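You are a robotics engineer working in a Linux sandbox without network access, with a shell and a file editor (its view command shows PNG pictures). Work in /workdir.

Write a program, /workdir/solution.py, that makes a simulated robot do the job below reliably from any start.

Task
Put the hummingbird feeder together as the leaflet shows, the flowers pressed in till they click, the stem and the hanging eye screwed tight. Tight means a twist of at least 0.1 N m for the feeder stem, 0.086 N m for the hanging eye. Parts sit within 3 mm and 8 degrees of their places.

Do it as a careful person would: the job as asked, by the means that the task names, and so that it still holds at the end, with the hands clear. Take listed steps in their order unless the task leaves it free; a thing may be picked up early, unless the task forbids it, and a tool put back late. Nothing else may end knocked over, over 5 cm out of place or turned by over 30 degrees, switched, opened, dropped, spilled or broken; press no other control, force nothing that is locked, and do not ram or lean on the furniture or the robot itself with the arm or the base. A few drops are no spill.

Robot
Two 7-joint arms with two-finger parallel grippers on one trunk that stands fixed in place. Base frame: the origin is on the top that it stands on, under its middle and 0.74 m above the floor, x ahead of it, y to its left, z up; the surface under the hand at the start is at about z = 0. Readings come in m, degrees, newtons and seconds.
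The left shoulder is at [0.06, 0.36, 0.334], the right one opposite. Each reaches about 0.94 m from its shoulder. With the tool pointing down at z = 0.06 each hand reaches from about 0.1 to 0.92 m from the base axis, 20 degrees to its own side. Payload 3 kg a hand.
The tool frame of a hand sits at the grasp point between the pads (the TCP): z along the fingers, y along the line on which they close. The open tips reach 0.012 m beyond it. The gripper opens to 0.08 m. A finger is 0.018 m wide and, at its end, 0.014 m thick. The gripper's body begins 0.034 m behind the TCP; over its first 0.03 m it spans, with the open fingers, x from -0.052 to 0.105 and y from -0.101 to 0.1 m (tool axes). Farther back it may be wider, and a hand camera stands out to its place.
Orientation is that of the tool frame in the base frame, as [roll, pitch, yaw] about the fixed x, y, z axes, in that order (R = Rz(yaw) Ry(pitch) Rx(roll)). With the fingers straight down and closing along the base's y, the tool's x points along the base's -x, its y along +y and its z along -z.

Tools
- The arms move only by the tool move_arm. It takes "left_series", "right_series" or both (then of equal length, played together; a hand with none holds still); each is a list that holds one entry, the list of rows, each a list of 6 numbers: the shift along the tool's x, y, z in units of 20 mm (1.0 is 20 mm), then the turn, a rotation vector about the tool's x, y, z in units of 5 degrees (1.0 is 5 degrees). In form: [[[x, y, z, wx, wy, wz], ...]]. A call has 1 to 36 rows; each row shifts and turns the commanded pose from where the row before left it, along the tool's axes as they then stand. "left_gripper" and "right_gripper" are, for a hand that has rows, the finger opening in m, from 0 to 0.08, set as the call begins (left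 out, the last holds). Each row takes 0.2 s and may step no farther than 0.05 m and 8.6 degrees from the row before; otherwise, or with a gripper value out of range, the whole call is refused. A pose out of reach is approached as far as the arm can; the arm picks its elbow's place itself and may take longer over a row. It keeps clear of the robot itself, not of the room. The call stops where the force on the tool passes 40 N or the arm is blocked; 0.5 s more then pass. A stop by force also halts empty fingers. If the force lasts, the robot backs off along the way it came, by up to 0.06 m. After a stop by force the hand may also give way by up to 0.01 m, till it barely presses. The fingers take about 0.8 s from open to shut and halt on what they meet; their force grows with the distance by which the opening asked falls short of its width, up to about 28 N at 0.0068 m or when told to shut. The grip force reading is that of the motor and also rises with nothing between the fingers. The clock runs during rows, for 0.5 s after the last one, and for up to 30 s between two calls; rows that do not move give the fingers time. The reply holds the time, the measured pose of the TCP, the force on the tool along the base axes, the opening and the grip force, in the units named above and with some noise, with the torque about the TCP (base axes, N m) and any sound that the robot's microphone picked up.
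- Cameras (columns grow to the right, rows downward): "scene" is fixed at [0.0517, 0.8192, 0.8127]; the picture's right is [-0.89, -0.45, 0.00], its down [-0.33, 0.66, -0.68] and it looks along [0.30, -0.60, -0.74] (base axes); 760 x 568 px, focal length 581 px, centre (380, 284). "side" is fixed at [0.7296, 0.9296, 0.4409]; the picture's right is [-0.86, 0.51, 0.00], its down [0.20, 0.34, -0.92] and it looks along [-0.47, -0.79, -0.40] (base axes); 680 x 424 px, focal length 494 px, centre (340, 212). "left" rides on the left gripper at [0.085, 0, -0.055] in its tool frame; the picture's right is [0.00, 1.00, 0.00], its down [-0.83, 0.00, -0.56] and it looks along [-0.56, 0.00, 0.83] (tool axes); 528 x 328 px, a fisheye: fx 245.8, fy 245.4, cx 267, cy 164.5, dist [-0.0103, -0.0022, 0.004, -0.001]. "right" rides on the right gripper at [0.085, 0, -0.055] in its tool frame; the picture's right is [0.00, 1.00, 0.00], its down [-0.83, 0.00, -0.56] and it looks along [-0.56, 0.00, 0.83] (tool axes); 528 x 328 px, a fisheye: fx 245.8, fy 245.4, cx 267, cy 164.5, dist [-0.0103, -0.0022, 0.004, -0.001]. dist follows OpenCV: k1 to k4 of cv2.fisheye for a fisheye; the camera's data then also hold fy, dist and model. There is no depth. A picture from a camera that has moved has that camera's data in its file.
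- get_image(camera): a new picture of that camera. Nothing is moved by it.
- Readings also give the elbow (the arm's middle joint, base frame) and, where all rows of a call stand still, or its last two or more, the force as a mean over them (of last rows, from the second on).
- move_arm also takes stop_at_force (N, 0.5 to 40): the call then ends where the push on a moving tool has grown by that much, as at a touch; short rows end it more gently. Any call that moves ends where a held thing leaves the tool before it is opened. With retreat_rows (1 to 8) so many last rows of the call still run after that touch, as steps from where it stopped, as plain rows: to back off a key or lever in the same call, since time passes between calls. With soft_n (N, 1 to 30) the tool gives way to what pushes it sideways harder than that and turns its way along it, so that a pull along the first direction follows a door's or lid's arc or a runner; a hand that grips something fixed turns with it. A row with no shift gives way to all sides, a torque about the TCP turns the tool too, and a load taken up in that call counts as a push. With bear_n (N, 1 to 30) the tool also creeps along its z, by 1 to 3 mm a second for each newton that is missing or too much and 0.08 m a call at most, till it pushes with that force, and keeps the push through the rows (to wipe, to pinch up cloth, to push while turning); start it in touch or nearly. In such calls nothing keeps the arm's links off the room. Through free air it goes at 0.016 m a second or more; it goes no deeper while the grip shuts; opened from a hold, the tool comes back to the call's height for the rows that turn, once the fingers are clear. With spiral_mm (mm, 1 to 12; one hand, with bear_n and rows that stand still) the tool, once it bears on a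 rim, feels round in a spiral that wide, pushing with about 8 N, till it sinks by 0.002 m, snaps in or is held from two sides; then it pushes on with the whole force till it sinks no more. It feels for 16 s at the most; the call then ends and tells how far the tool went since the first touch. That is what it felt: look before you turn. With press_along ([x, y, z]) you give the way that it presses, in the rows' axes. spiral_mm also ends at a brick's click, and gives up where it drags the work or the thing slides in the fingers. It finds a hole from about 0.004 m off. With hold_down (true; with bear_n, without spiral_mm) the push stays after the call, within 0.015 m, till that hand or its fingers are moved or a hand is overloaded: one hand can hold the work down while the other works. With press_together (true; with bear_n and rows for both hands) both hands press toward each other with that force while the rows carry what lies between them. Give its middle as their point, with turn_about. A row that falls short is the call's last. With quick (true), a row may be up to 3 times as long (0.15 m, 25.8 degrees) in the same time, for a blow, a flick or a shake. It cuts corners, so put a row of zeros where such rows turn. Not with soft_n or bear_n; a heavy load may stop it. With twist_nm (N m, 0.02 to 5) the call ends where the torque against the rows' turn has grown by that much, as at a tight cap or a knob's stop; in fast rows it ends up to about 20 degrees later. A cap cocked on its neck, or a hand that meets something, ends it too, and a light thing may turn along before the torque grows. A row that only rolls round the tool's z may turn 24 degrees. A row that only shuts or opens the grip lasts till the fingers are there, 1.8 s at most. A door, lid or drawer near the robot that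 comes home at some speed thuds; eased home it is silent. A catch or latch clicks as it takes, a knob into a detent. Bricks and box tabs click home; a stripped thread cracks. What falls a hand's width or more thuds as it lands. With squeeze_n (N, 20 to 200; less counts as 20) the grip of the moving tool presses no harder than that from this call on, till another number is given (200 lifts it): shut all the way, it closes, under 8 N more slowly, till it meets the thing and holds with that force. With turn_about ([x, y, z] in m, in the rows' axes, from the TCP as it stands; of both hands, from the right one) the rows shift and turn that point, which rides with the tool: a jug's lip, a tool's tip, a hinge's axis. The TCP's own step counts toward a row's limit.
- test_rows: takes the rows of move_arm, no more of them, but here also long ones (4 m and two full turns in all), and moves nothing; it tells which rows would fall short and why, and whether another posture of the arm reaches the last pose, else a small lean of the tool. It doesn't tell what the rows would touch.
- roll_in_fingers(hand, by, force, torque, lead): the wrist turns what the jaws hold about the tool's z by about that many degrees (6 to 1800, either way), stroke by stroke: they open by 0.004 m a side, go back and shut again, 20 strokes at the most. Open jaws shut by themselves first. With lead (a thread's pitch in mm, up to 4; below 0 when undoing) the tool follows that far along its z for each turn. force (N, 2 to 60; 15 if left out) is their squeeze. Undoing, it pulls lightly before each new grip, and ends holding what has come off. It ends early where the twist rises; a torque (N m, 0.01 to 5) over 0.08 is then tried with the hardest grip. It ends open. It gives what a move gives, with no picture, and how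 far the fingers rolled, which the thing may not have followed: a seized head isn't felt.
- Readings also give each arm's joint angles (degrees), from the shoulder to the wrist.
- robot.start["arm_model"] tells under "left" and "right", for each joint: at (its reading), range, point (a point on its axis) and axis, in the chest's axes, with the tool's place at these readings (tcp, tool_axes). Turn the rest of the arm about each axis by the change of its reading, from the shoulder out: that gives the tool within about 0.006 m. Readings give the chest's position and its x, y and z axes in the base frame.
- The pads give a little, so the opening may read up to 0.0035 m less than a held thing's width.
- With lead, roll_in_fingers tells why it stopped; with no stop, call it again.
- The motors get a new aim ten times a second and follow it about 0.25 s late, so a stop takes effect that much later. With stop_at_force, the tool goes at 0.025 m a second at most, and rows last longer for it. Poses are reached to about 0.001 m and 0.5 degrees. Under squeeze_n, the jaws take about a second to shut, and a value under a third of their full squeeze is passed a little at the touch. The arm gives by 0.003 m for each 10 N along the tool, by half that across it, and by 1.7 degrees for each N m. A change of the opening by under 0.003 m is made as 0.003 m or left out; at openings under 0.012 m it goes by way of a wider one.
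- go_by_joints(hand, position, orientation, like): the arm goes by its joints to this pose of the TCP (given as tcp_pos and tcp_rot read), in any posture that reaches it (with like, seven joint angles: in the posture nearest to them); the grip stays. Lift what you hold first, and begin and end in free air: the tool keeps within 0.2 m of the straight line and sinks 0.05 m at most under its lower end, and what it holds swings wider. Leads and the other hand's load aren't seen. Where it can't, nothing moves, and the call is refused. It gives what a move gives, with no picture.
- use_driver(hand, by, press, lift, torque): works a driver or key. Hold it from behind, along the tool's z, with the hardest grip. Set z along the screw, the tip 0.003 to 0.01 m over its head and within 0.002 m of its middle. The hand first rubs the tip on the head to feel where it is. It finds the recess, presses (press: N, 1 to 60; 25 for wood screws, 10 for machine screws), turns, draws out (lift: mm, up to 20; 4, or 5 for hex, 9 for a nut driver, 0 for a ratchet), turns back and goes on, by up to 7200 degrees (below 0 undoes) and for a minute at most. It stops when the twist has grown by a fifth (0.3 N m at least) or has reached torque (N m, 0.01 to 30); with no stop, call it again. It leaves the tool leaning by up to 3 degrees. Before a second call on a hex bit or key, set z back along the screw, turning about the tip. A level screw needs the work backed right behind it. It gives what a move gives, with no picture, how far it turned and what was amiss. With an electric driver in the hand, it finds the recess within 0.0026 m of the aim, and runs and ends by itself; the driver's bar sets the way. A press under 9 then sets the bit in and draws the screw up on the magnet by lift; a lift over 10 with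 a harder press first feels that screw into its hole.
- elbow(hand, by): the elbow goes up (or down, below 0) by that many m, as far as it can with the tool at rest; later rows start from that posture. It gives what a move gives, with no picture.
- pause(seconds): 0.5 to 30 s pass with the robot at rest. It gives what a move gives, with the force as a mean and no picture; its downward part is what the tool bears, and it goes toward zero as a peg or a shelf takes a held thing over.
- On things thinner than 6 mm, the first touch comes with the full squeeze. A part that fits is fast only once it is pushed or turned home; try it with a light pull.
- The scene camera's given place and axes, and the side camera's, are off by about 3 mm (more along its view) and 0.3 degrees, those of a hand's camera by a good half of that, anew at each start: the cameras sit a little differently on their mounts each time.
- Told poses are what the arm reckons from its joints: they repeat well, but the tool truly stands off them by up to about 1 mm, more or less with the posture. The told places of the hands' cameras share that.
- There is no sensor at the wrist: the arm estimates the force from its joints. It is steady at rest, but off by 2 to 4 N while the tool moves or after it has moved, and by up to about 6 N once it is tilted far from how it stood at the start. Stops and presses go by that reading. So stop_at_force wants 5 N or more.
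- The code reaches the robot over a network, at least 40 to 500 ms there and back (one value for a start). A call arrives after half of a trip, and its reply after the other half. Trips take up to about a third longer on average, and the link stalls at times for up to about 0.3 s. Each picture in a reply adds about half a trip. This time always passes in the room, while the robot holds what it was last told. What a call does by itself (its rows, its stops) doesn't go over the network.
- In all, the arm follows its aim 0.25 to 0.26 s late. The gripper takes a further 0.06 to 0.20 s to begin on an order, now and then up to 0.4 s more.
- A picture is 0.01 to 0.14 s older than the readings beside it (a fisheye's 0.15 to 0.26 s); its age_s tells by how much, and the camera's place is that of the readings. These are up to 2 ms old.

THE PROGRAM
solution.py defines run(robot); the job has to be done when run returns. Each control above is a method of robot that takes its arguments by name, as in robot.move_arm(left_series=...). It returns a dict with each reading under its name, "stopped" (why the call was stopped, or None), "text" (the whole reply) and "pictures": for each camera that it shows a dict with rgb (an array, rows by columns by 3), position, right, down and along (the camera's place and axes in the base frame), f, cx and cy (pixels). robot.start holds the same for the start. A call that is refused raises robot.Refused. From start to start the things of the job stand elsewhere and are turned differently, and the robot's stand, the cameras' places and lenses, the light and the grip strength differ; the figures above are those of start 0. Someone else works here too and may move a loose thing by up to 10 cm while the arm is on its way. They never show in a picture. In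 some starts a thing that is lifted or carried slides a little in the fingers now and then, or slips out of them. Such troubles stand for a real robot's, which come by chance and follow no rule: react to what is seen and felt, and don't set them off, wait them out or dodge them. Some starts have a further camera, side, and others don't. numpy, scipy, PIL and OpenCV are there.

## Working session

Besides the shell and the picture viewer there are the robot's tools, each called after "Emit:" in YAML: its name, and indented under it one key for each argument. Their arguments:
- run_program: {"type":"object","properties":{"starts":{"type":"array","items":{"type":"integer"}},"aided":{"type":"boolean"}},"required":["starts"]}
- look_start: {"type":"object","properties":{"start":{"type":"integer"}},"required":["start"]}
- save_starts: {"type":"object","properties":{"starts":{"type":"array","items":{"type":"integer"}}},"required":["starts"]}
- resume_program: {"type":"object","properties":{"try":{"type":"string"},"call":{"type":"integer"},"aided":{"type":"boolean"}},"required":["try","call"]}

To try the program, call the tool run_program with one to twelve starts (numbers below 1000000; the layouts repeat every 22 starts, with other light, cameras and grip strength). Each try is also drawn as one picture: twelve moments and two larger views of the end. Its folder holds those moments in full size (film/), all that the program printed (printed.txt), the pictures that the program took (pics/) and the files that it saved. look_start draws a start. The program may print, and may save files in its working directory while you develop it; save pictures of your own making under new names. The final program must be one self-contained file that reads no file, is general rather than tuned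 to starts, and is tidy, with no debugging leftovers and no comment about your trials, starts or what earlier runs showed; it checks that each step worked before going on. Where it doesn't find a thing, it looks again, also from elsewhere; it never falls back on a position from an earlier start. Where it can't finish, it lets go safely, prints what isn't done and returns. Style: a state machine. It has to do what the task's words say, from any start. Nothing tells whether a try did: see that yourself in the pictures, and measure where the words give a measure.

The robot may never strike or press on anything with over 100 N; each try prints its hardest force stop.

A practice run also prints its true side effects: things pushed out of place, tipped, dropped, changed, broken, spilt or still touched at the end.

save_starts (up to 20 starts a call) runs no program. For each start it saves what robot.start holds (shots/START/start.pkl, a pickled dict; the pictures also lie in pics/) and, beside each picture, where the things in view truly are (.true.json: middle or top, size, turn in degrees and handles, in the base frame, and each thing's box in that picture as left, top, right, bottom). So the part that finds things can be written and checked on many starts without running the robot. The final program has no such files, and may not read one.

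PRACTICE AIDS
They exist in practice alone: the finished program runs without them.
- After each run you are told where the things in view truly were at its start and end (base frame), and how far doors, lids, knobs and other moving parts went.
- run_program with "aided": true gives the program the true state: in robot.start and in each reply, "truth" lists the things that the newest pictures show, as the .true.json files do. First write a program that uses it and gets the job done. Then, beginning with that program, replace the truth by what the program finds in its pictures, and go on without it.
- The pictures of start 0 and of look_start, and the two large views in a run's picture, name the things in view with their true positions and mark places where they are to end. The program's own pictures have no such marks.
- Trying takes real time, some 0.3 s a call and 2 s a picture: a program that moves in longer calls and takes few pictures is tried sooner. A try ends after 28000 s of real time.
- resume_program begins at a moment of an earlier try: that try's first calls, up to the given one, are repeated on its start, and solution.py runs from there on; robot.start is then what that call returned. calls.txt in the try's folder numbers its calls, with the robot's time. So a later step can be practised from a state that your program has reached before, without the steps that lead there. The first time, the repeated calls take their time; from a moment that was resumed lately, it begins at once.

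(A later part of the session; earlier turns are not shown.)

```bash
cd /workdir; cat src/e_room.py src/f_plan.py src/g_parts.py
```

```text
# --------------------------------------------------------------------------------------------
# The room: what stands where, and how much space the robot has
# --------------------------------------------------------------------------------------------

WIDE_OPEN = 0.08
HORIZON = 0.05

FOOT = Shape("pale", [Solid([(x, s * y, z) for s in (-1, 1) for x, y, z in (
    (72, 30, 0), (50, 62, 0), (0, 85, 0), (-110, 97, 0), (-155, 70, 0), (-155, 70, 15),
    (-110, 97, 15), (-110, 60, 85), (72, 25, 60), (40, 60, 60), (0, 75, 60), (55, 22, 142),
    (22, 55, 142), (-22, 55, 142), (-55, 22, 142))])], spacing=50)
MAST = Shape("dark", [lathe([(52, 0), (52, 48)], 12), box((-90, 55), (-35, 35), (48, 105)),
                      Solid(np.concatenate([circle(20, 100, 8), circle(20, 900, 8, (-148, 0))]))],
             spacing=50)
FIXTURES = [(MAST, np.eye(4)), *((FOOT, shift(SHOULDER[0], y)) for y in (-0.36, 0.36))]

# Balls (x, y, z, radius in mm) that cover each link of the right arm, in the link's frame.
LINK_BALLS = [
    [(0, 0, -170, 60), (0, 0, -120, 62), (0, -30, -55, 62), (0, -70, 0, 62), (0, -20, 0, 62)],
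    [(0, 0, 30, 62), (0, 0, 70, 62), (0, -60, 30, 60), (0, -120, 0, 62), (0, -170, 0, 62)],
    [(0, 0, -100, 62), (20, 10, -50, 58), (82, 60, 0, 56), (82, 20, 0, 56)],
    [(0, 0, 20, 56), (0, 0, 60, 56), (-45, 30, 30, 56), (-82, 60, 0, 58), (-82, 100, 0, 60)],
    [(0, 0, -220, 60), (0, 50, -180, 50), (0, 80, -140, 36), (0, 85, -105, 36), (0, 88, -65, 38),
     (0, 72, 0, 58), (0, 45, 0, 58)],
    [(0, 0, 0, 52), (45, 0, 0, 50), (88, 30, 0, 52), (88, -10, 0, 50)],
    [(0, 0, 70, 50), (0, 58, 82, 32), (0, -58, 82, 32)]]
BALL_LINK = np.repeat(np.arange(7), [len(balls) for balls in LINK_BALLS])
ARM_BALLS = {"right": np.concatenate(LINK_BALLS) * MM}
ARM_BALLS["left"] = ARM_BALLS["right"] @ MIRROR

PALM_BODY = Shape("pale", [Solid([(s * x, t * y, z) for s in (-1, 1) for t in (-1, 1) for x, y, z in
                                  ((20, 98, -34), (23, 102, -40), (31, 102, -100))])], spacing=50)
PALM = Shape("pale", [
    *PALM_BODY.solids, box((-54, -25), (-17, 17), (-82, -44)), box((75, 112), (-17, 17), (-85, -47)),
    Solid([(x, y, z) for y in (-8, 8) for x, z in ((28, -98), (28, -80), (80, -78), (80, -60))]),
    lathe([(45, -150), (45, -100)], 12)], spacing=9)
PALM_BALLS = np.array([*((0, y, -54, 28) for y in range(-80, 81, 20)),
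                       *((0, y, -78, 36) for y in range(-72, 73, 24)),
                       (-38, 0, -63, 28), (93, 0, -66, 30), (52, 0, -80, 17)]) * MM
FINGER = Shape("dark", [
    box((-9, 9), (0, 14), (-7, 12)),
    Solid([(x, y, z) for x in (-10, 10) for y, z in ((3, -7), (16, -7), (3, -34), (27, -34))])],
    spacing=3.5)
FINGER_SHADOW = Shape("dark", [Solid([(x, y, z) for x in (-11, 12) for y, z in (
    (-0.3, -36), (-0.3, 12.5), (15, 12.5), (29, -36))])], spacing=50)
FINGER_BALLS = np.array([(0, 7, 2, 14), (0, 13, -20, 18)]) * MM

# The robot itself keeps these balls of a hand this far from the axes of its shoulders.
GUARDED_BALLS = np.array([(0, -74, -52, 34), (0, 74, -52, 34), (86, 0, -71, 29), (0, 0, -64, 58),
                          (0, -24, -2, 22), (0, 24, -2, 22)]) * MM
SHOULDER_BERTH = 0.102


def finger_poses(opening):
    return [turn(2, a) @ shift(y=opening / 2) for a in (0, 180)]


def hand_shapes(T, opening):
    return [(PALM, T), *((FINGER, T @ F) for F in finger_poses(opening))]


def as_balls(points, radius):
    return np.column_stack([points, np.full(len(points), radius)])


def carried(T, balls):
    """The balls where this pose, or each of a stack of poses, puts them."""
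    centres = apply(T, balls[:, :3])
    return np.concatenate([centres, np.broadcast_to(balls[:, 3:], centres.shape[:-1] + (1,))], -1)


@lru_cache
def hand_skin(opening):
    """Points all over the hand; those of the palm carry a margin."""
    return np.concatenate([as_balls(PALM.cloud, 3 * MM),
                           *(as_balls(apply(F, FINGER.cloud), 0) for F in finger_poses(opening))])


def robot_balls(hand, joints, opening, load=None):
    """The balls of the arm, and those of the hand with its load (shape, pose in the tool)."""
    frames = link_frames(hand, joints)
    arm = [carried(frames[..., link, :, :], ARM_BALLS[hand][BALL_LINK == link])
           for link in range(7)]
    balls = [PALM_BALLS, *(carried(F, FINGER_BALLS) for F in finger_poses(opening))]
    if load:
        balls.append(as_balls(apply(load[1], thinned(load[0].cloud, 0.02)), 8 * MM))
    return np.concatenate(arm, axis=-2), carried(frames[..., 7, :, :], np.concatenate(balls))


def ball_gap(a, b):
    """The least gap between two sets of balls."""
    square_sum = (np.sum(a[..., :3] ** 2, axis=-1)[..., :, None]
                  + np.sum(b[..., :3] ** 2, axis=-1)[..., None, :])
    apart = np.sqrt(np.maximum(square_sum - 2 * a[..., :3] @ np.swapaxes(b[..., :3], -1, -2), 0))
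    return (apart - a[..., :, None, 3] - b[..., None, :, 3]).min(axis=(-1, -2))


def shape_gap(balls, obstacles):
    """The least gap between the balls and any of the (shape, pose) pairs, up to the horizon."""
    centres, radii = balls[..., :3].reshape(-1, 3), balls[..., 3].reshape(-1)
    gap = np.full(len(radii), HORIZON)
    low, high = centres.min(axis=0), centres.max(axis=0)
    reach = HORIZON + radii.max()
    for shape, T in obstacles:
        corners = apply(T, shape.corners)
        start, end = corners.min(axis=0) - reach, corners.max(axis=0) + reach
        if (start < high).all() and (end > low).all():
            near = np.flatnonzero(((centres > start) & (centres < end)).all(axis=1))
            if len(near):
                gap[near] = np.minimum(
                    gap[near], shape.distance(apply(inv(T), centres[near])) - radii[near])
    return gap.reshape(balls.shape[:-1]).min(axis=-1)


def shoulder_gap(T):
    """How much nearer to a shoulder's axis the robot would let the tool come."""
    x, y, z, radius = np.moveaxis(carried(T, GUARDED_BALLS), -1, 0)
    offsets = [x - SHOULDER[0], np.abs(y) + SHOULDER[1], np.maximum(z - 0.25, 0)]
    return (np.linalg.norm(offsets, axis=0) - radius).min(axis=-1) - SHOULDER_BERTH


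class Space:
    """The obstacles that one arm has to keep clear of."""

    def __init__(self, hand, obstacles, wall, other_arm, other_hand):
        self.hand, self.obstacles, self.wall = hand, list(obstacles), wall
        self.other_arm, self.other_hand = other_arm, list(other_hand)

    def room_gap(self, balls, more=()):
        level = np.minimum(balls[..., 2], self.wall - balls[..., 0]) - balls[..., 3]
        return np.minimum(level.min(axis=-1),
                          shape_gap(balls, FIXTURES + self.obstacles + self.other_hand + list(more)))

    def hand_gap(self, poses, opening, more=()):
        """The space round the hand itself, to about a millimetre."""
        return self.room_gap(carried(np.asarray(poses), hand_skin(opening)), more)

    def arm_gap(self, joints, opening, load=None, whole=True):
        """The space round the arm, roughly; unless whole, the hand may come close to things."""
        arm, hand = robot_balls(self.hand, joints, opening, load)
        moving, forearm = arm[..., BALL_LINK >= 2, :], arm[..., BALL_LINK >= 4, :]
        both = np.concatenate([moving, hand], axis=-2)
        return np.min([self.room_gap(both) if whole else self.room_gap(moving) - 0.01,
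                       ball_gap(both, self.other_arm) - 0.01,
                       ball_gap(hand, arm[..., BALL_LINK <= 4, :]),
                       ball_gap(forearm, arm[..., BALL_LINK <= 1, :]) + 0.008,
                       shoulder_gap(tool_pose(self.hand, joints)) + 0.004], axis=0)

    def crowding(self, joints):
        """A cost for postures that bring the arm near the other one."""
        arm, hand = robot_balls(self.hand, joints, WIDE_OPEN)
        return 12 * np.maximum(0.12 - ball_gap(np.concatenate([arm, hand], axis=-2),
                                               self.other_arm), 0)


# --------------------------------------------------------------------------------------------
# Postures and ways
# --------------------------------------------------------------------------------------------

TRAVEL_GAP = 0.02


def between(A, B, step=0.02, turn_step=8.0):
    """The poses along the straight way from A to B, without A."""
    distance, degrees = gap_between(A, B)
    count = int(max(distance / step, degrees / turn_step)) + 1
    return [blend(A, B, k / count) for k in range(1, count + 1)]


def posture_cost(joints):
    """Low for postures that are far from the joints' limits and from a flip of the wrist."""
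    return (0.002 * np.maximum(25 - joint_margin(joints), 0) ** 2
            + 0.003 * np.maximum(20 - joints[..., 5], 0) ** 2
            + 0.006 * np.abs(joints[..., 2]) + 0.003 * np.abs(joints[..., 4])
            + 0.02 * np.maximum(np.abs(joints[..., 4]) - 100, 0)
            + 0.01 * np.maximum(np.abs(joints[..., 0]) - 90, 0))


class Reach:
    """The posture in which the arm starts on a straight way, and what it costs."""

    def __init__(self, joints, cost):
        self.joints, self.cost = joints, cost


def find_reach(space, now, start, ends, opening, load=None, extra_cost=None, least=0.004):
    """A posture at the start pose, in free air, from which the tool can go straight through the
    end poses. None if there is none."""
    options = postures(space.hand, start)
    if not len(options):
        return None
    cost = posture_cost(options) + 0.003 * np.abs(options - now).max(axis=1)
    if extra_cost:
        cost += extra_cost(options)
    order = np.argsort(cost)[:60]
    options, cost = options[order], cost[order]
    gap = space.arm_gap(options, opening, load)
    crowding = space.crowding(np.linspace(options, (options + now) / 2, 3)).max(axis=0)
    cost += np.where(gap > least, 20 * np.maximum(0.03 - gap, 0) + crowding, np.inf)
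    poses = [T for A, B in zip([start] + ends, ends) for T in between(A, B, 0.03, 15)]
    for _ in range(4):
        best = np.argmin(cost)
        if np.isinf(cost[best]):
            break
        if not poses:
            return Reach(options[best], cost[best])
        track = follow(space.hand, options[best], poses)
        if track is not None and space.arm_gap(track, opening, whole=False).min() > 0.004:
            return Reach(options[best], cost[best] + posture_cost(track).max())
        cost[np.abs(options - options[best]).max(axis=1) < 15] = np.inf
    return None


def find_route(space, start, goal, opening, load=None, refused=()):
    """Postures that lead from start to goal in free air, the goal last, without the legs that
    the robot has refused. None if there are none."""
    hand, random = space.hand, np.random.default_rng(0)
    ends = np.array([start, goal])
    end_gaps = space.arm_gap(ends, opening, load)

    def free(a, b):
        count = int(np.abs(b - a).max() / 2.5) + 2
        steps = np.linspace(a, b, count)
        near = np.abs(steps[:, None] - ends).max(axis=2)
        needed = np.minimum(TRAVEL_GAP, (end_gaps - 0.003 + 0.001 * near).min(axis=1))
        return not is_refused(a, b) and all(
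            (space.arm_gap(steps[k::4], opening, load) > needed[k::4]).all()
            for k in (2, 0, 1, 3) if k < count)

    def is_refused(a, b):
        return any(np.abs(leg - pair).max() < 15 for leg in refused for pair in ([a, b], [b, a]))

    def raised(joints):
        T = tool_pose(hand, joints)
        track = follow(hand, joints, [moved(T, UP * z) for z in np.arange(0.03, 0.31, 0.03)])
        return [] if track is None else [q for q in track[2::3] if elbow_is_up(q)]

    if free(start, goal):
        return [goal]
    trees = [[[end]] + [[end, q] for q in raised(end) if free(end, q)] for end in ends]
    pairs = sorted(((a, b) for a in trees[0] for b in trees[1]), key=lambda p: len(p[0] + p[1]))
    way = next((a + b[::-1] for a, b in pairs if free(a[-1], b[-1])), None)
    for attempt in range(300):
        if way:
            break
        side = attempt % 2
        aim = np.clip((start + goal) / 2 + random.normal(0, 25 + attempt / 6, 7),
                      JOINT_RANGE[:, 0] + 10, JOINT_RANGE[:, 1] - 10)
        branch = min(trees[side], key=lambda path: np.linalg.norm(path[-1] - aim))
        aim = branch[-1] + (aim - branch[-1]) * min(1, 40 / np.abs(aim - branch[-1]).max())
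        if elbow_is_up(aim) and aim[5] > 0 and free(branch[-1], aim):
            trees[side].append(branch + [aim])
            other = min(trees[1 - side], key=lambda path: np.linalg.norm(path[-1] - aim))
            if free(aim, other[-1]):
                way = (branch + [aim] + other[::-1])[::1 - 2 * side]
    if not way:
        return None
    route, at = [], 0
    while at < len(way) - 1:
        at = next((k for k in range(len(way) - 1, at + 1, -1) if free(way[at], way[k])), at + 1)
        route.append(way[at])
    return route


def short_legs(hand, start, goal):
    """Cuts a move of the joints into legs on which the tool strays little from a straight line."""
    points = tool_pose(hand, np.linspace(start, goal, 11))[:, :3, 3]
    stray = np.linalg.norm(points - np.linspace(points[0], points[-1], 11), axis=1).max()
    if stray < 0.12 and min(points[0, 2], points[-1, 2]) - points[:, 2].min() < 0.03:
        return [goal]
    middle = (start + goal) / 2
    return short_legs(hand, start, middle) + short_legs(hand, middle, goal)


def viewing_pose(point, distance, yaw, slant):
    """The tool pose whose camera sees the point from that far, on a line that leans from the
    vertical by slant and runs along yaw. The tool stays nearer to upright than that line."""
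    off_centre = np.clip(0.5 * (slant - CAMERA_SLANT), -14, 14)
    R = turn(2, yaw) @ turn(1, CAMERA_SLANT + off_centre - slant) @ DOWN
    line = (turn(2, yaw) @ turn(1, -slant))[:3, 2]
    return moved(R, point + distance * line - apply(R, CAMERA_MOUNT[:3, 3]))


def find_view(space, now, point, choices, screens, penalty=None, extra_cost=None):
    """A posture from which the camera sees the point past the screens (shape, pose). The choices
    are (distance, slant, cost); penalty rates the camera's place."""
    options = []
    for distance, slant, cost in choices:
        for yaw in range(0, 360, 20):
            T = viewing_pose(point, distance, yaw, slant)
            eye = apply(T, CAMERA_MOUNT[:3, 3])
            options.append((cost + (penalty(eye) if penalty else 0), T, eye))
    best = None
    for cost, T, eye in sorted(options, key=lambda option: option[0]):
        if np.isinf(cost) or (best and cost + 0.3 > best.cost):
            break
        sight = as_balls(np.linspace(eye, point + 0.012 * unit(eye - point), 50), 0.0)
        clear = min(shape_gap(sight, FIXTURES + screens), ball_gap(sight, space.other_arm))
        if clear < 0 or space.room_gap(carried(T, PALM_BALLS)) < TRAVEL_GAP:
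            continue
        cost += 60 * max(0.012 - clear, 0)
        reach = find_reach(space, now, T, [], WIDE_OPEN, None, extra_cost, least=0.015)
        if reach and (best is None or reach.cost + cost < best.cost):
            best = Reach(reach.joints, reach.cost + cost)
    return best


# --------------------------------------------------------------------------------------------
# The parts of the kit and the ways to hold them
# --------------------------------------------------------------------------------------------

class Grip:
    """The tool's pose in the frame of the part, the width between the pads, and a rating. With a
    fitting grip the part can be seated; it still holds if the tool stays back by spare."""

    def __init__(self, T, width, cost, fitting, spare):
        self.T, self.width, self.cost, self.fitting, self.spare = T, width, cost, fitting, spare

    def backed(self, by):
        return Grip(self.T @ shift(z=-by), self.width, self.cost + 80 * by, self.fitting, 0.0)


def grips(at, width, spins, leans, cost=0.0, fitting=False, back=None, spare=4, skew=np.eye(4)):
    """Grips that come down the z axis of the frame at (mm) and close along its y, spun about
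    that z and leaning about that y. With back, the finger tips stay that far above its origin."""
    found = []
    for spin, lean in product(spins, leans):
        T = turn(1, lean) @ DOWN @ shift(z=-3 * MM * abs(np.sin(np.radians(lean))))
        if back is not None:
            T[2, 3] = (back + max(-12 * T[2, 2], -4) + 9 * abs(T[2, 0])) * MM
        T = pose(at[:3, 3] * MM, at[:3, :3]) @ turn(2, spin) @ T @ skew
        found.append(Grip(T, width * MM, cost + 0.25 * (min(abs(lean), 60) / 45) ** 2, fitting,
                          spare * MM))
    return found


def orientations(period, step, most_tilt):
    """Turns that cover all the ways in which a part with this symmetry about z can lie."""
    count = int(41253 / step ** 2)
    tilts = np.degrees(np.arccos(np.linspace(1, -1, count)))
    leanings = (turn(2, np.arange(count) * 137.508) @ turn(1, tilts)
                @ turn(2, np.arange(count) * -137.508))[tilts <= most_tilt]
    rolls = turn(2, np.arange(0, max(period, 1), step))
    return (leanings[:, None] @ rolls).reshape(-1, 4, 4)


class Part:
    """A kind of part. Its outline is the same after a turn of period degrees about its z (0: any
    turn); twists are the turns that only its holes tell apart."""

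    def __init__(self, name, shape, period, holds, step=15, most_tilt=180, twists=(), slide=0.0):
        self.name, self.shape, self.period, self.grips = name, shape, period, holds
        self.turns = orientations(period, step, most_tilt)[:, :3, :3].astype(np.float32)
        self.twists = twists
        self.slide = slide * MM
        self.cell = max(np.linalg.norm(s.corners - shape.middle, axis=1).max()
                        for s in shape.solids) / 14
        self.dots = (thinned(np.concatenate([s.surface(self.cell) for s in shape.solids]),
                             0.8 * self.cell) - shape.middle).astype(np.float32)


ALL_ROUND, BOTH_WAYS, SIDES = range(0, 360, 15), (0, 180), (0, 90, 180, 270)
COARSE_ROUND = range(0, 360, 30)
FLIP = turn(0, 180)
BAR = shift(PERCH_BAR_X, 0, PERCH_BAR_Z)

PERCHES = Part("perch", PERCH, 360, [
    *grips(shift(z=PERCH_PEG), 12.2, BOTH_WAYS, range(-48, 49, 8), 0, True, 1.5, 8),
    *grips(shift(z=PERCH_PEG) @ FLIP, 8.3, SIDES, range(-90, 91, 15), 0.1, back=3.5),
    *grips(shift(z=26), 12.2, BOTH_WAYS, (-180, -150, -120, -90, -70, 70, 90, 120, 150), 0.4),
    *(grip for side in (-90, 90) for grip in grips(
        BAR @ turn(0, side), 5.8, range(0, 360, 45), range(-75, 76, 25), 0.3, back=6, spare=7)),
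    *grips(BAR, 44, BOTH_WAYS, range(-180, 180, 20), 0.6, spare=9)])

FLOWERS = Part("feeding flower", FLOWER, 60, [
    *grips(shift(z=FLOWER_DISC), 13.4, ALL_ROUND, range(-50, 51, 10), fitting=True, back=0.8),
    *grips(shift(z=FLOWER_PEG) @ FLIP, 8, COARSE_ROUND, range(-90, 91, 15), 0.1, back=1),
    *grips(shift(z=FLOWER_DISC), 13.4, COARSE_ROUND, (-90, -70, 70, 90), 0.5, back=0.8)])

COVERS = Part("feeder cover", COVER, 0, grips(
    shift(z=COVER_PLATE), 34, ALL_ROUND, range(-40, 41, 10), fitting=True, back=2), 7, 45,
    turn(2, np.arange(0, 90, 3)))

STEMS = Part("feeder stem", STEM, 0, [
    *grips(shift(z=STEM_TOP - 24), 5.8, ALL_ROUND, (0,), fitting=True),
    *grips(shift(z=STEM_COLLAR - 30), 11.6, ALL_ROUND, (-120, -105, -90, 90, 105, 120))], 5)

GUARDS = Part("rain guard", GUARD, 0, [
    *grips(shift(z=GUARD_DOME), 29.8, ALL_ROUND, (-48, 48), fitting=True, back=2),
    *grips(shift(z=GUARD_DOME), 29.8, ALL_ROUND, (-24, 0, 24), 1.0, True, 2)],
    most_tilt=0, slide=38)

BEADS = Part("bead", BEAD, 0, [
    *(grip for at in (np.eye(4), shift(z=BEAD_TOP) @ FLIP) for grip in grips(
        at, 24.8, COARSE_ROUND, (-20, 0, 20), fitting=at[2, 2] > 0, back=2)),
    *grips(shift(z=BEAD_TOP / 2), 24.8, COARSE_ROUND, (-90, -60, 60, 90), 0.3),
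    *grips(shift(z=BEAD_TOP / 2) @ turn(0, 90), 18, (0,), COARSE_ROUND, 0.3)],
    twists=orientations(0, 12, 90), slide=20)

MOATS = Part("ant moat", MOAT, 0, [
    *grips(np.eye(4), 51.6, ALL_ROUND, range(-30, 31, 15), fitting=True, back=6),
    *grips(shift(z=MOAT_RIM) @ FLIP, 51.2, COARSE_ROUND, (-30, 0, 30), 0.1, back=10),
    *grips(shift(z=14), 51.4, COARSE_ROUND, (-120, -90, -60, 60, 90, 120), 0.2)], slide=5)

EYES = Part("hanging eye", EYE, 180, [
    *grips(shift(z=EYE_NUT), 4.2, BOTH_WAYS, (0,), fitting=True, back=2.5),
    *grips(shift(z=EYE_NUT) @ FLIP, 24, COARSE_ROUND, range(-120, 121, 15), back=0.5),
    *grips(shift(z=EYE_RING_Z + 3), 4.2, BOTH_WAYS, (-90, -60, -30, 30, 60, 90), 0.5)])


class Thread:
    """How many turns a part takes, the grips to run it down with, and those to tighten it with.
    The pads slip at about the squeeze times half the width that they hold, and that has to be
    well over the twist that counts as tight: 0.3 N m at the stem's collar and at the eye's nut."""

    def __init__(self, turns, running, firm):
        self.degrees, self.running, self.firm = 360.0 * turns, running, firm


PITCH, SQUEEZE = 0.9 * MM, 28
EYE_NUT_GRIPS = grips(shift(z=EYE_NUT - 0.5), 24, COARSE_ROUND, (0,), spare=0)
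EYE_THREAD = Thread(6, EYE_NUT_GRIPS, EYE_NUT_GRIPS)
STEM_THREAD = Thread(4, grips(shift(z=STEM_TOP - 22), 5.8, COARSE_ROUND, (0,), spare=0),
                     grips(shift(z=STEM_COLLAR - 1.6), 21.4, ALL_ROUND, (50, 60), spare=0))


class Step:
    """A step of the leaflet: the part goes to each of the places, given in the frame of the base.
    It may be spun by these turns. Depth above its seat it first could touch, and entered above
    it, it can no longer fall off (all in mm)."""

    def __init__(self, part, base, places, spins, depth, entered, thread=None):
        self.part, self.base, self.spins, self.thread = part, base, spins, thread
        self.places = [pose(T[:3, 3] * MM, T[:3, :3]) for T in places]
        self.depth, self.entered = depth * MM, entered * MM


ANY_SPIN = list(turn(2, np.arange(0, 360, 20)))
FLOWER_SINKS = 8.0
GUARD_SEAT = 46.0
BEAD_SEAT = GUARD_SEAT + GUARD_TOP
MOAT_SEAT = BEAD_SEAT + BEAD_TOP
EYE_SEAT = 142.7

STEPS = [
    Step(PERCHES, BASIN, PERCH_SEATS, [np.eye(4)], PERCH_PEG, 13),
    Step(COVERS, BASIN, [shift(z=BASIN_RIM)], QUARTERS, STUD_TOP - BASIN_RIM, 17),
    Step(FLOWERS, COVER, [Q @ shift(PORT_RADIUS, 0, COVER_PLATE - FLOWER_SINKS) for Q in QUARTERS],
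         ANY_SPIN, FLOWER_SINKS + 1, 5.5),
    Step(STEMS, COVER, [shift(z=POST_TOP - BASIN_RIM)], ANY_SPIN, STUD_TOP - POST_TOP, 6,
         STEM_THREAD),
    Step(GUARDS, STEM, [shift(z=GUARD_SEAT)], ANY_SPIN, STEM_TOP - GUARD_SEAT, 67),
    Step(BEADS, STEM, [shift(z=BEAD_SEAT)], ANY_SPIN, STEM_TOP - BEAD_SEAT, 48),
    Step(MOATS, STEM, [shift(z=MOAT_SEAT)], ANY_SPIN, STEM_TOP - MOAT_SEAT, 31),
    Step(EYES, MOAT, [shift(z=EYE_SEAT - MOAT_SEAT)], ANY_SPIN, STEM_TOP - EYE_SEAT, 9.5,
         EYE_THREAD)]
```

```bash
cd /workdir; cat src/i_world.py src/k_arms.py
```

```text
# --------------------------------------------------------------------------------------------
# What is known about the table
# --------------------------------------------------------------------------------------------

SMALL_PARTS = {"red": ((PERCHES,), 30 * MM), "brass": ((FLOWERS, EYES), 21 * MM),
               "green": ((BEADS, MOATS), 34 * MM)}
LUMP = Shape("dark", [lathe([(30, -12), (30, 28)], 10)], spacing=20)
UNSEEN = Shape("dark", [box((130, 800), (-1000, 1000), (0, 160)), Solid(
    [(x, y, z) for y in (-1000, 1000) for x, z in ((520, 0), (640, 270), (800, 270), (800, 0))])],
    spacing=300)
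NEXT_TABLE = Shape("dark", [box((-300, 900), (0, 600), (0, 250))], spacing=300)


class Thing:
    """A part at a pose, or, unless posed, just a patch of colour that may be one of some kinds.
    A part on a thread is not fast till it is tight; it has so many degrees yet to turn."""

    def __init__(self, kinds, T, posed=True):
        self.kinds, self.T, self.posed = kinds, T, posed
        self.fast, self.to_turn = True, 0.0

    @property
    def part(self):
        return self.kinds[0]

    @property
    def centre(self):
        return apply(self.T, self.part.shape.middle) if self.posed else self.T[:3, 3]

    @property
    def small(self):
        return self.part not in (COVERS, GUARDS, STEMS)

    def body(self):
        return self.part.shape if self.posed else LUMP, self.T


class World:
    """The poses of the leaflet, the block and the basin, the loose parts and the seated ones, and
    the loose part that is stuck where no hand can take it, if one is to be raked out."""

    def __init__(self):
        self.leaflet = self.block = self.basin = None
        self.ends = None
        self.loose, self.seated = [], []
        self.stuck = None

    @property
    def wall(self):
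        return 0.76 if self.leaflet is None else self.leaflet[0, 3] + LEAFLET_DEPTH * MM + 0.01

    def count(self, part):
        return sum(thing.part is part and thing.fast for thing in self.seated)

    def steps_left(self):
        return [step for step in STEPS if self.count(step.part) < len(step.places)]

    def base(self, step):
        """The pose of what the part of this step goes on."""
        return next(T for shape, T in self.feeder() if shape is step.base)

    def feeder(self):
        return [(BASIN, self.basin)] + [thing.body() for thing in self.seated]

    def free_places(self, step):
        taken = [thing.T[:3, 3] for thing in self.seated if thing.part is step.part]
        return [place for place in step.places if all(
            np.linalg.norm(apply(self.base(step), place[:3, 3]) - p) > 0.02 for p in taken)]

    def seat(self, thing, step):
        """Counts the loose thing as seated if it lies in one of the step's free places."""
        for place, spin in product(self.free_places(step), step.spins):
            seat = self.base(step) @ place @ spin
            off = inv(seat) @ thing.T
            if step.spins is ANY_SPIN:
                seat = seat @ turn(2, heading(off[:, 0]))
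            apart = apply(thing.T, step.part.shape.middle) - apply(seat, step.part.shape.middle)
            if np.linalg.norm(apart) < 3 * MM and gap_between(seat, thing.T)[1] < 8:
                thing.T = seat
                self.loose.remove(thing)
                self.seated.append(thing)
                return True
        return False

    def known(self, without=()):
        """The (shape, pose) of everything whose pose is known."""
        fixed = [(LEAFLET, self.leaflet), (BLOCK, self.block), (BASIN, self.basin)]
        return [(shape, T) for shape, T in fixed if T is not None and shape not in without] + [
            thing.body() for thing in self.seated + self.loose
            if thing.posed and thing not in without]

    def obstacles(self, without=()):
        found = self.known(without) + [thing.body() for thing in self.loose
                                       if not thing.posed and thing not in without]
        if self.ends is None:
            return found + [(UNSEEN, np.eye(4))]
        return found + [(NEXT_TABLE, shift(y=self.ends[0] - 0.7)),
                        (NEXT_TABLE, shift(y=self.ends[1] + 0.1))]

    def ground(self, xy):
        """The height of what a loose part lies on at these places."""
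        points = np.concatenate([xy, np.full(np.shape(xy)[:-1] + (1,), 0.01)], axis=-1)
        z = np.zeros(points.shape[:-1])
        if self.block is not None:
            z[BLOCK.distance(apply(inv(self.block), points)) < 0] = BLOCK_TOP * MM
        if self.count(COVERS):
            z[np.linalg.norm(xy - self.basin[:2, 3], axis=-1) < 0.076] = (
                BASIN_RIM + COVER_PLATE) * MM
        return z

    def move_feeder(self, D):
        """Moves the basin and all that is seated on it; it stays level."""
        former, T = self.basin, D @ self.basin
        self.basin = frame(T[:3, 3], UP, T[:3, 1])
        for thing in self.seated:
            thing.T = self.basin @ inv(former) @ thing.T

    def chart(self, views, colour=None, without=(), **region):
        """A chart of the robot's own table, without the leaflet and the known things of a colour."""
        hidden = [(shape, T) for shape, T in self.known(without)
                  if shape.colour == colour or shape is LEAFLET]
        chart = Chart(views, hidden, **region)
        chart.valid = (chart.xy[..., 1] > self.ends[0]) & (chart.xy[..., 1] < self.ends[1])
        for shape, T in hidden:
            if shape in (LEAFLET, BLOCK, COVER):
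                chart.valid &= ~chart.covered(shape, T, T[2, 3] + 2 * MM, 8 * MM)
        return chart

    def survey(self, views):
        """Finds everything anew in views of the whole table."""
        used = [thing.part for thing in self.seated]
        self.loose, self.leaflet, self.block = [], None, None
        self.ends = table_ends(Chart(views))
        chart = self.chart(views)
        self.leaflet, self.block = (fit.T if fit else None
                                    for fit in (find_leaflet(chart), find_block(chart)))
        chart = self.chart(views)
        self.locate_feeder(chart)
        if COVERS not in used:
            self.add(COVERS, find_cover(chart))
        if GUARDS not in used:
            self.add(GUARDS, find_guard(self.chart(views, "red"), self.known()))
        if STEMS not in used:
            chart = self.chart(views, "brass")
            self.add(STEMS, find_standing_stem(chart, self.ground, self.known())
                     or find_lying_stem(chart, self.ground, self.known()))
        self.restock(views)

    def add(self, part, fit):
        if fit:
            self.loose.append(Thing((part,), fit.T))

    def locate_feeder(self, chart):
        T = find_covered_basin(chart) if self.count(COVERS) else find_basin(chart)
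        if T is None:
            raise Setback("the basin is not to be seen")
        if self.basin is None:
            self.basin = T
        T = min((T @ Q for Q in QUARTERS), key=lambda T: gap_between(T, self.basin)[1])
        self.move_feeder(T @ inv(self.basin))
        if self.count(COVERS):
            self.follow_feeder(chart.views)

    def follow_feeder(self, views):
        """Corrects the pose of the feeder by its cover and perches; tells by how many degrees it
        has turned clockwise."""
        blockers = [body for body in self.known() if body[0] not in (BASIN, COVER, PERCH)]
        fit = best_fit(COVER_AND_PERCHES, [self.basin @ turn(2, -a) for a in (0, 6, 12)], views,
                       blockers)
        if fit.support < 0.3:
            raise Setback("the feeder cannot be made out")
        D = fit.T @ inv(self.basin)
        self.move_feeder(D)
        return -heading(D[:, 0])

    def restock(self, views, middle=None, radius=0.13):
        """Lists the patches of colour that no known thing explains, all over the table or round
        a point, and strikes off the small things that are plainly gone."""
        region = {} if middle is None else dict(low=middle[:2] - radius - 0.04,
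                                                high=middle[:2] + radius + 0.04)

        def within(point):
            return middle is None or np.linalg.norm((point - middle)[:2]) < radius

        wanted = [step.part for step in self.steps_left()]
        for colour, (kinds, size) in SMALL_PARTS.items():
            kinds = tuple(part for part in kinds if part in wanted)
            if not kinds:
                continue
            small = [thing for thing in self.loose if thing.part in kinds and within(thing.centre)]
            chart = self.chart(views, colour, small, **region)
            z = self.ground(chart.xy) + 0.012
            image = chart.map(colour, z, 3)
            for thing in small:
                if chart.area(image, thing.centre, 0.7 * size) < 25 and all(
                        view.seen(thing.centre[None], self.known([thing]))[0] for view in views):
                    self.loose.remove(thing)
            listed = [thing for thing in self.loose if thing.part in kinds]
            for spot in filter(within, chart.spots(image, z, size)):
                if all(np.linalg.norm((thing.centre - spot)[:2]) > size for thing in listed):
                    self.loose.append(Thing(kinds, pose(spot), posed=False))
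                    continue
                thing = min(listed, key=lambda thing: np.linalg.norm((thing.centre - spot)[:2]))
                if not thing.posed:
                    thing.T = pose(spot)

    def identify(self, thing, views):
        """Finds out what the thing is and how it lies; tells whether the views show that well."""
        blockers = self.known([thing])
        ground = float(self.ground(thing.centre[:2]))
        fits = [find_pose(part, thing.centre, views, blockers, ground, [thing.T][:thing.posed])
                for part in thing.kinds]
        fit, part = max(zip(fits, thing.kinds), key=lambda pair: pair[0].score * pair[0].support)
        if fit.support < 0.4 or fit.purities.mean() < 0.3:
            return False
        thing.kinds, thing.T, thing.posed = (part,), self.rested(part, fit.T), True
        self.loose = [other for other in self.loose if other.posed or thing.small
                      or shape_gap(as_balls([other.centre], 0), [thing.body()]) > 0.01]
        return True

    def rested(self, part, T):
        """The pose, made level and set on the ground if it is nearly so."""
        about = pose(part.shape.middle)
        if part is BEADS and T[2, 2] < 0:
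            T = T @ about @ FLIP @ inv(about)
        if angle(T[:3, 2], UP * np.sign(T[2, 2])) < 5 and part not in (PERCHES, STEMS):
            T = frame(apply(T, part.shape.middle), UP * np.sign(T[2, 2]), T[:3, 1]) @ inv(about)
        corners = apply(T, part.shape.corners)
        lowest = corners[np.argmin(corners[:, 2])]
        drop = lowest[2] - self.ground(lowest[:2])
        return moved(T, -UP * drop) if abs(drop) < 3 * MM else T


# --------------------------------------------------------------------------------------------
# The robot's controls, in poses
# --------------------------------------------------------------------------------------------

class Arms:
    """Sends moves and keeps the newest readings."""

    def __init__(self, robot):
        self.robot, self.reply = robot, robot.start
        self.readings = dict(robot.start)
        self.aim = {hand: self.tool(hand) for hand in HANDS}
        self.resting, self.clicks = True, 0
        self.mount = {hand: calibrate_camera(robot.start["pictures"][hand], self.opening(hand))
                      for hand in HANDS}

    def call(self, control, **arguments):
        try:
            self.reply = getattr(self.robot, control)(**arguments)
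        except self.robot.Refused as refusal:
            raise Setback(f"{control} was refused: {refusal}") from None
        self.readings.update(self.reply)
        self.resting = control in ("pause", "get_image")
        self.clicks += any(sound in self.reply.get("heard", "") for sound in ("snap", "click"))
        return self.reply

    def tool(self, hand):
        R = Rotation.from_euler("xyz", self.readings[hand + "_tcp_rot"], degrees=True).as_matrix()
        return pose(self.readings[hand + "_tcp_pos"], R)

    def joints(self, hand):
        return np.array(self.readings[hand + "_joint angles"], float)

    def opening(self, hand):
        return float(np.clip(self.readings[hand + "_finger_gap"], 0, WIDE_OPEN))

    def force(self, hand):
        return np.array(self.readings[hand + "_ft_force"], float)

    def play(self, hand, poses, opening=None, **options):
        """Takes the tool through these poses; tells whether the move ran to its end."""
        rows = []
        for A, B in zip([self.aim[hand]] + poses, poses):
            D = inv(A) @ B
            rows.append([*(D[:3, 3] / 0.02), *(np.degrees(rotvec(D[:3, :3])) / 5)])
        if opening is not None:
            options[hand + "_gripper"] = float(np.clip(opening, 0, WIDE_OPEN))
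        reply = self.call("move_arm", **{hand + "_series": [np.round(rows, 5).tolist()]}, **options)
        short = reply["stopped"] or "out of reach" in reply["text"]
        self.aim[hand] = self.tool(hand) if short else poses[-1]
        return not short

    def line(self, hand, T, step=0.03, **options):
        distance = gap_between(self.aim[hand], T)[0]
        return self.play(hand, between(self.aim[hand], T, max(step, distance / 30)), **options)

    def grip(self, hand, opening):
        self.play(hand, [self.aim[hand]], opening)

    def shut(self, hand, squeeze=200):
        self.play(hand, [self.aim[hand]], 0.0, squeeze_n=squeeze)

    def relax(self, hand):
        """Takes back whatever the tool presses with."""
        self.line(hand, self.tool(hand))

    def wrist_room(self, hand, way):
        """By how many degrees the tool can still roll about its z, forward (1) or back (-1)."""
        low, high = JOINT_RANGE[6] + (14, -14)
        now = self.joints(hand)[6]
        return max(high - now if (way > 0) == (hand == "right") else now - low, 1.0)

    def wind(self, hand, axis, degrees, pitch=0.0, step=15):
        """Turns the tool clockwise about the vertical through this point, sinking with the pitch;
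        tells by how many degrees it got."""
        start = self.aim[hand]
        angles = np.linspace(0, degrees, int(abs(degrees) / step) + 2)[1:]
        self.play(hand, [moved(wound(start, axis, a), -UP * pitch * a / 360) for a in angles])
        got = heading(start[:, 1]) - heading(self.aim[hand][:, 1])
        return degrees / 2 + wrap(got - degrees / 2)

    def swing(self, hand, joints):
        """Goes to this posture by the joints; tells whether the robot agreed to."""
        T = tool_pose(hand, joints)
        try:
            reply = self.call("go_by_joints", hand=hand, position=T[:3, 3].tolist(),
                              orientation=np.array(roll_pitch_yaw(T)).tolist(),
                              like=np.asarray(joints).tolist())
        except Setback:
            return False
        self.aim[hand] = self.tool(hand) if reply["stopped"] else T
        return True

    def pause(self, seconds=0.5):
        self.call("pause", seconds=seconds)

    def picture(self, hand):
        if not self.resting:
            self.pause()
        return self.call("get_image", camera=hand)["pictures"][hand]
```

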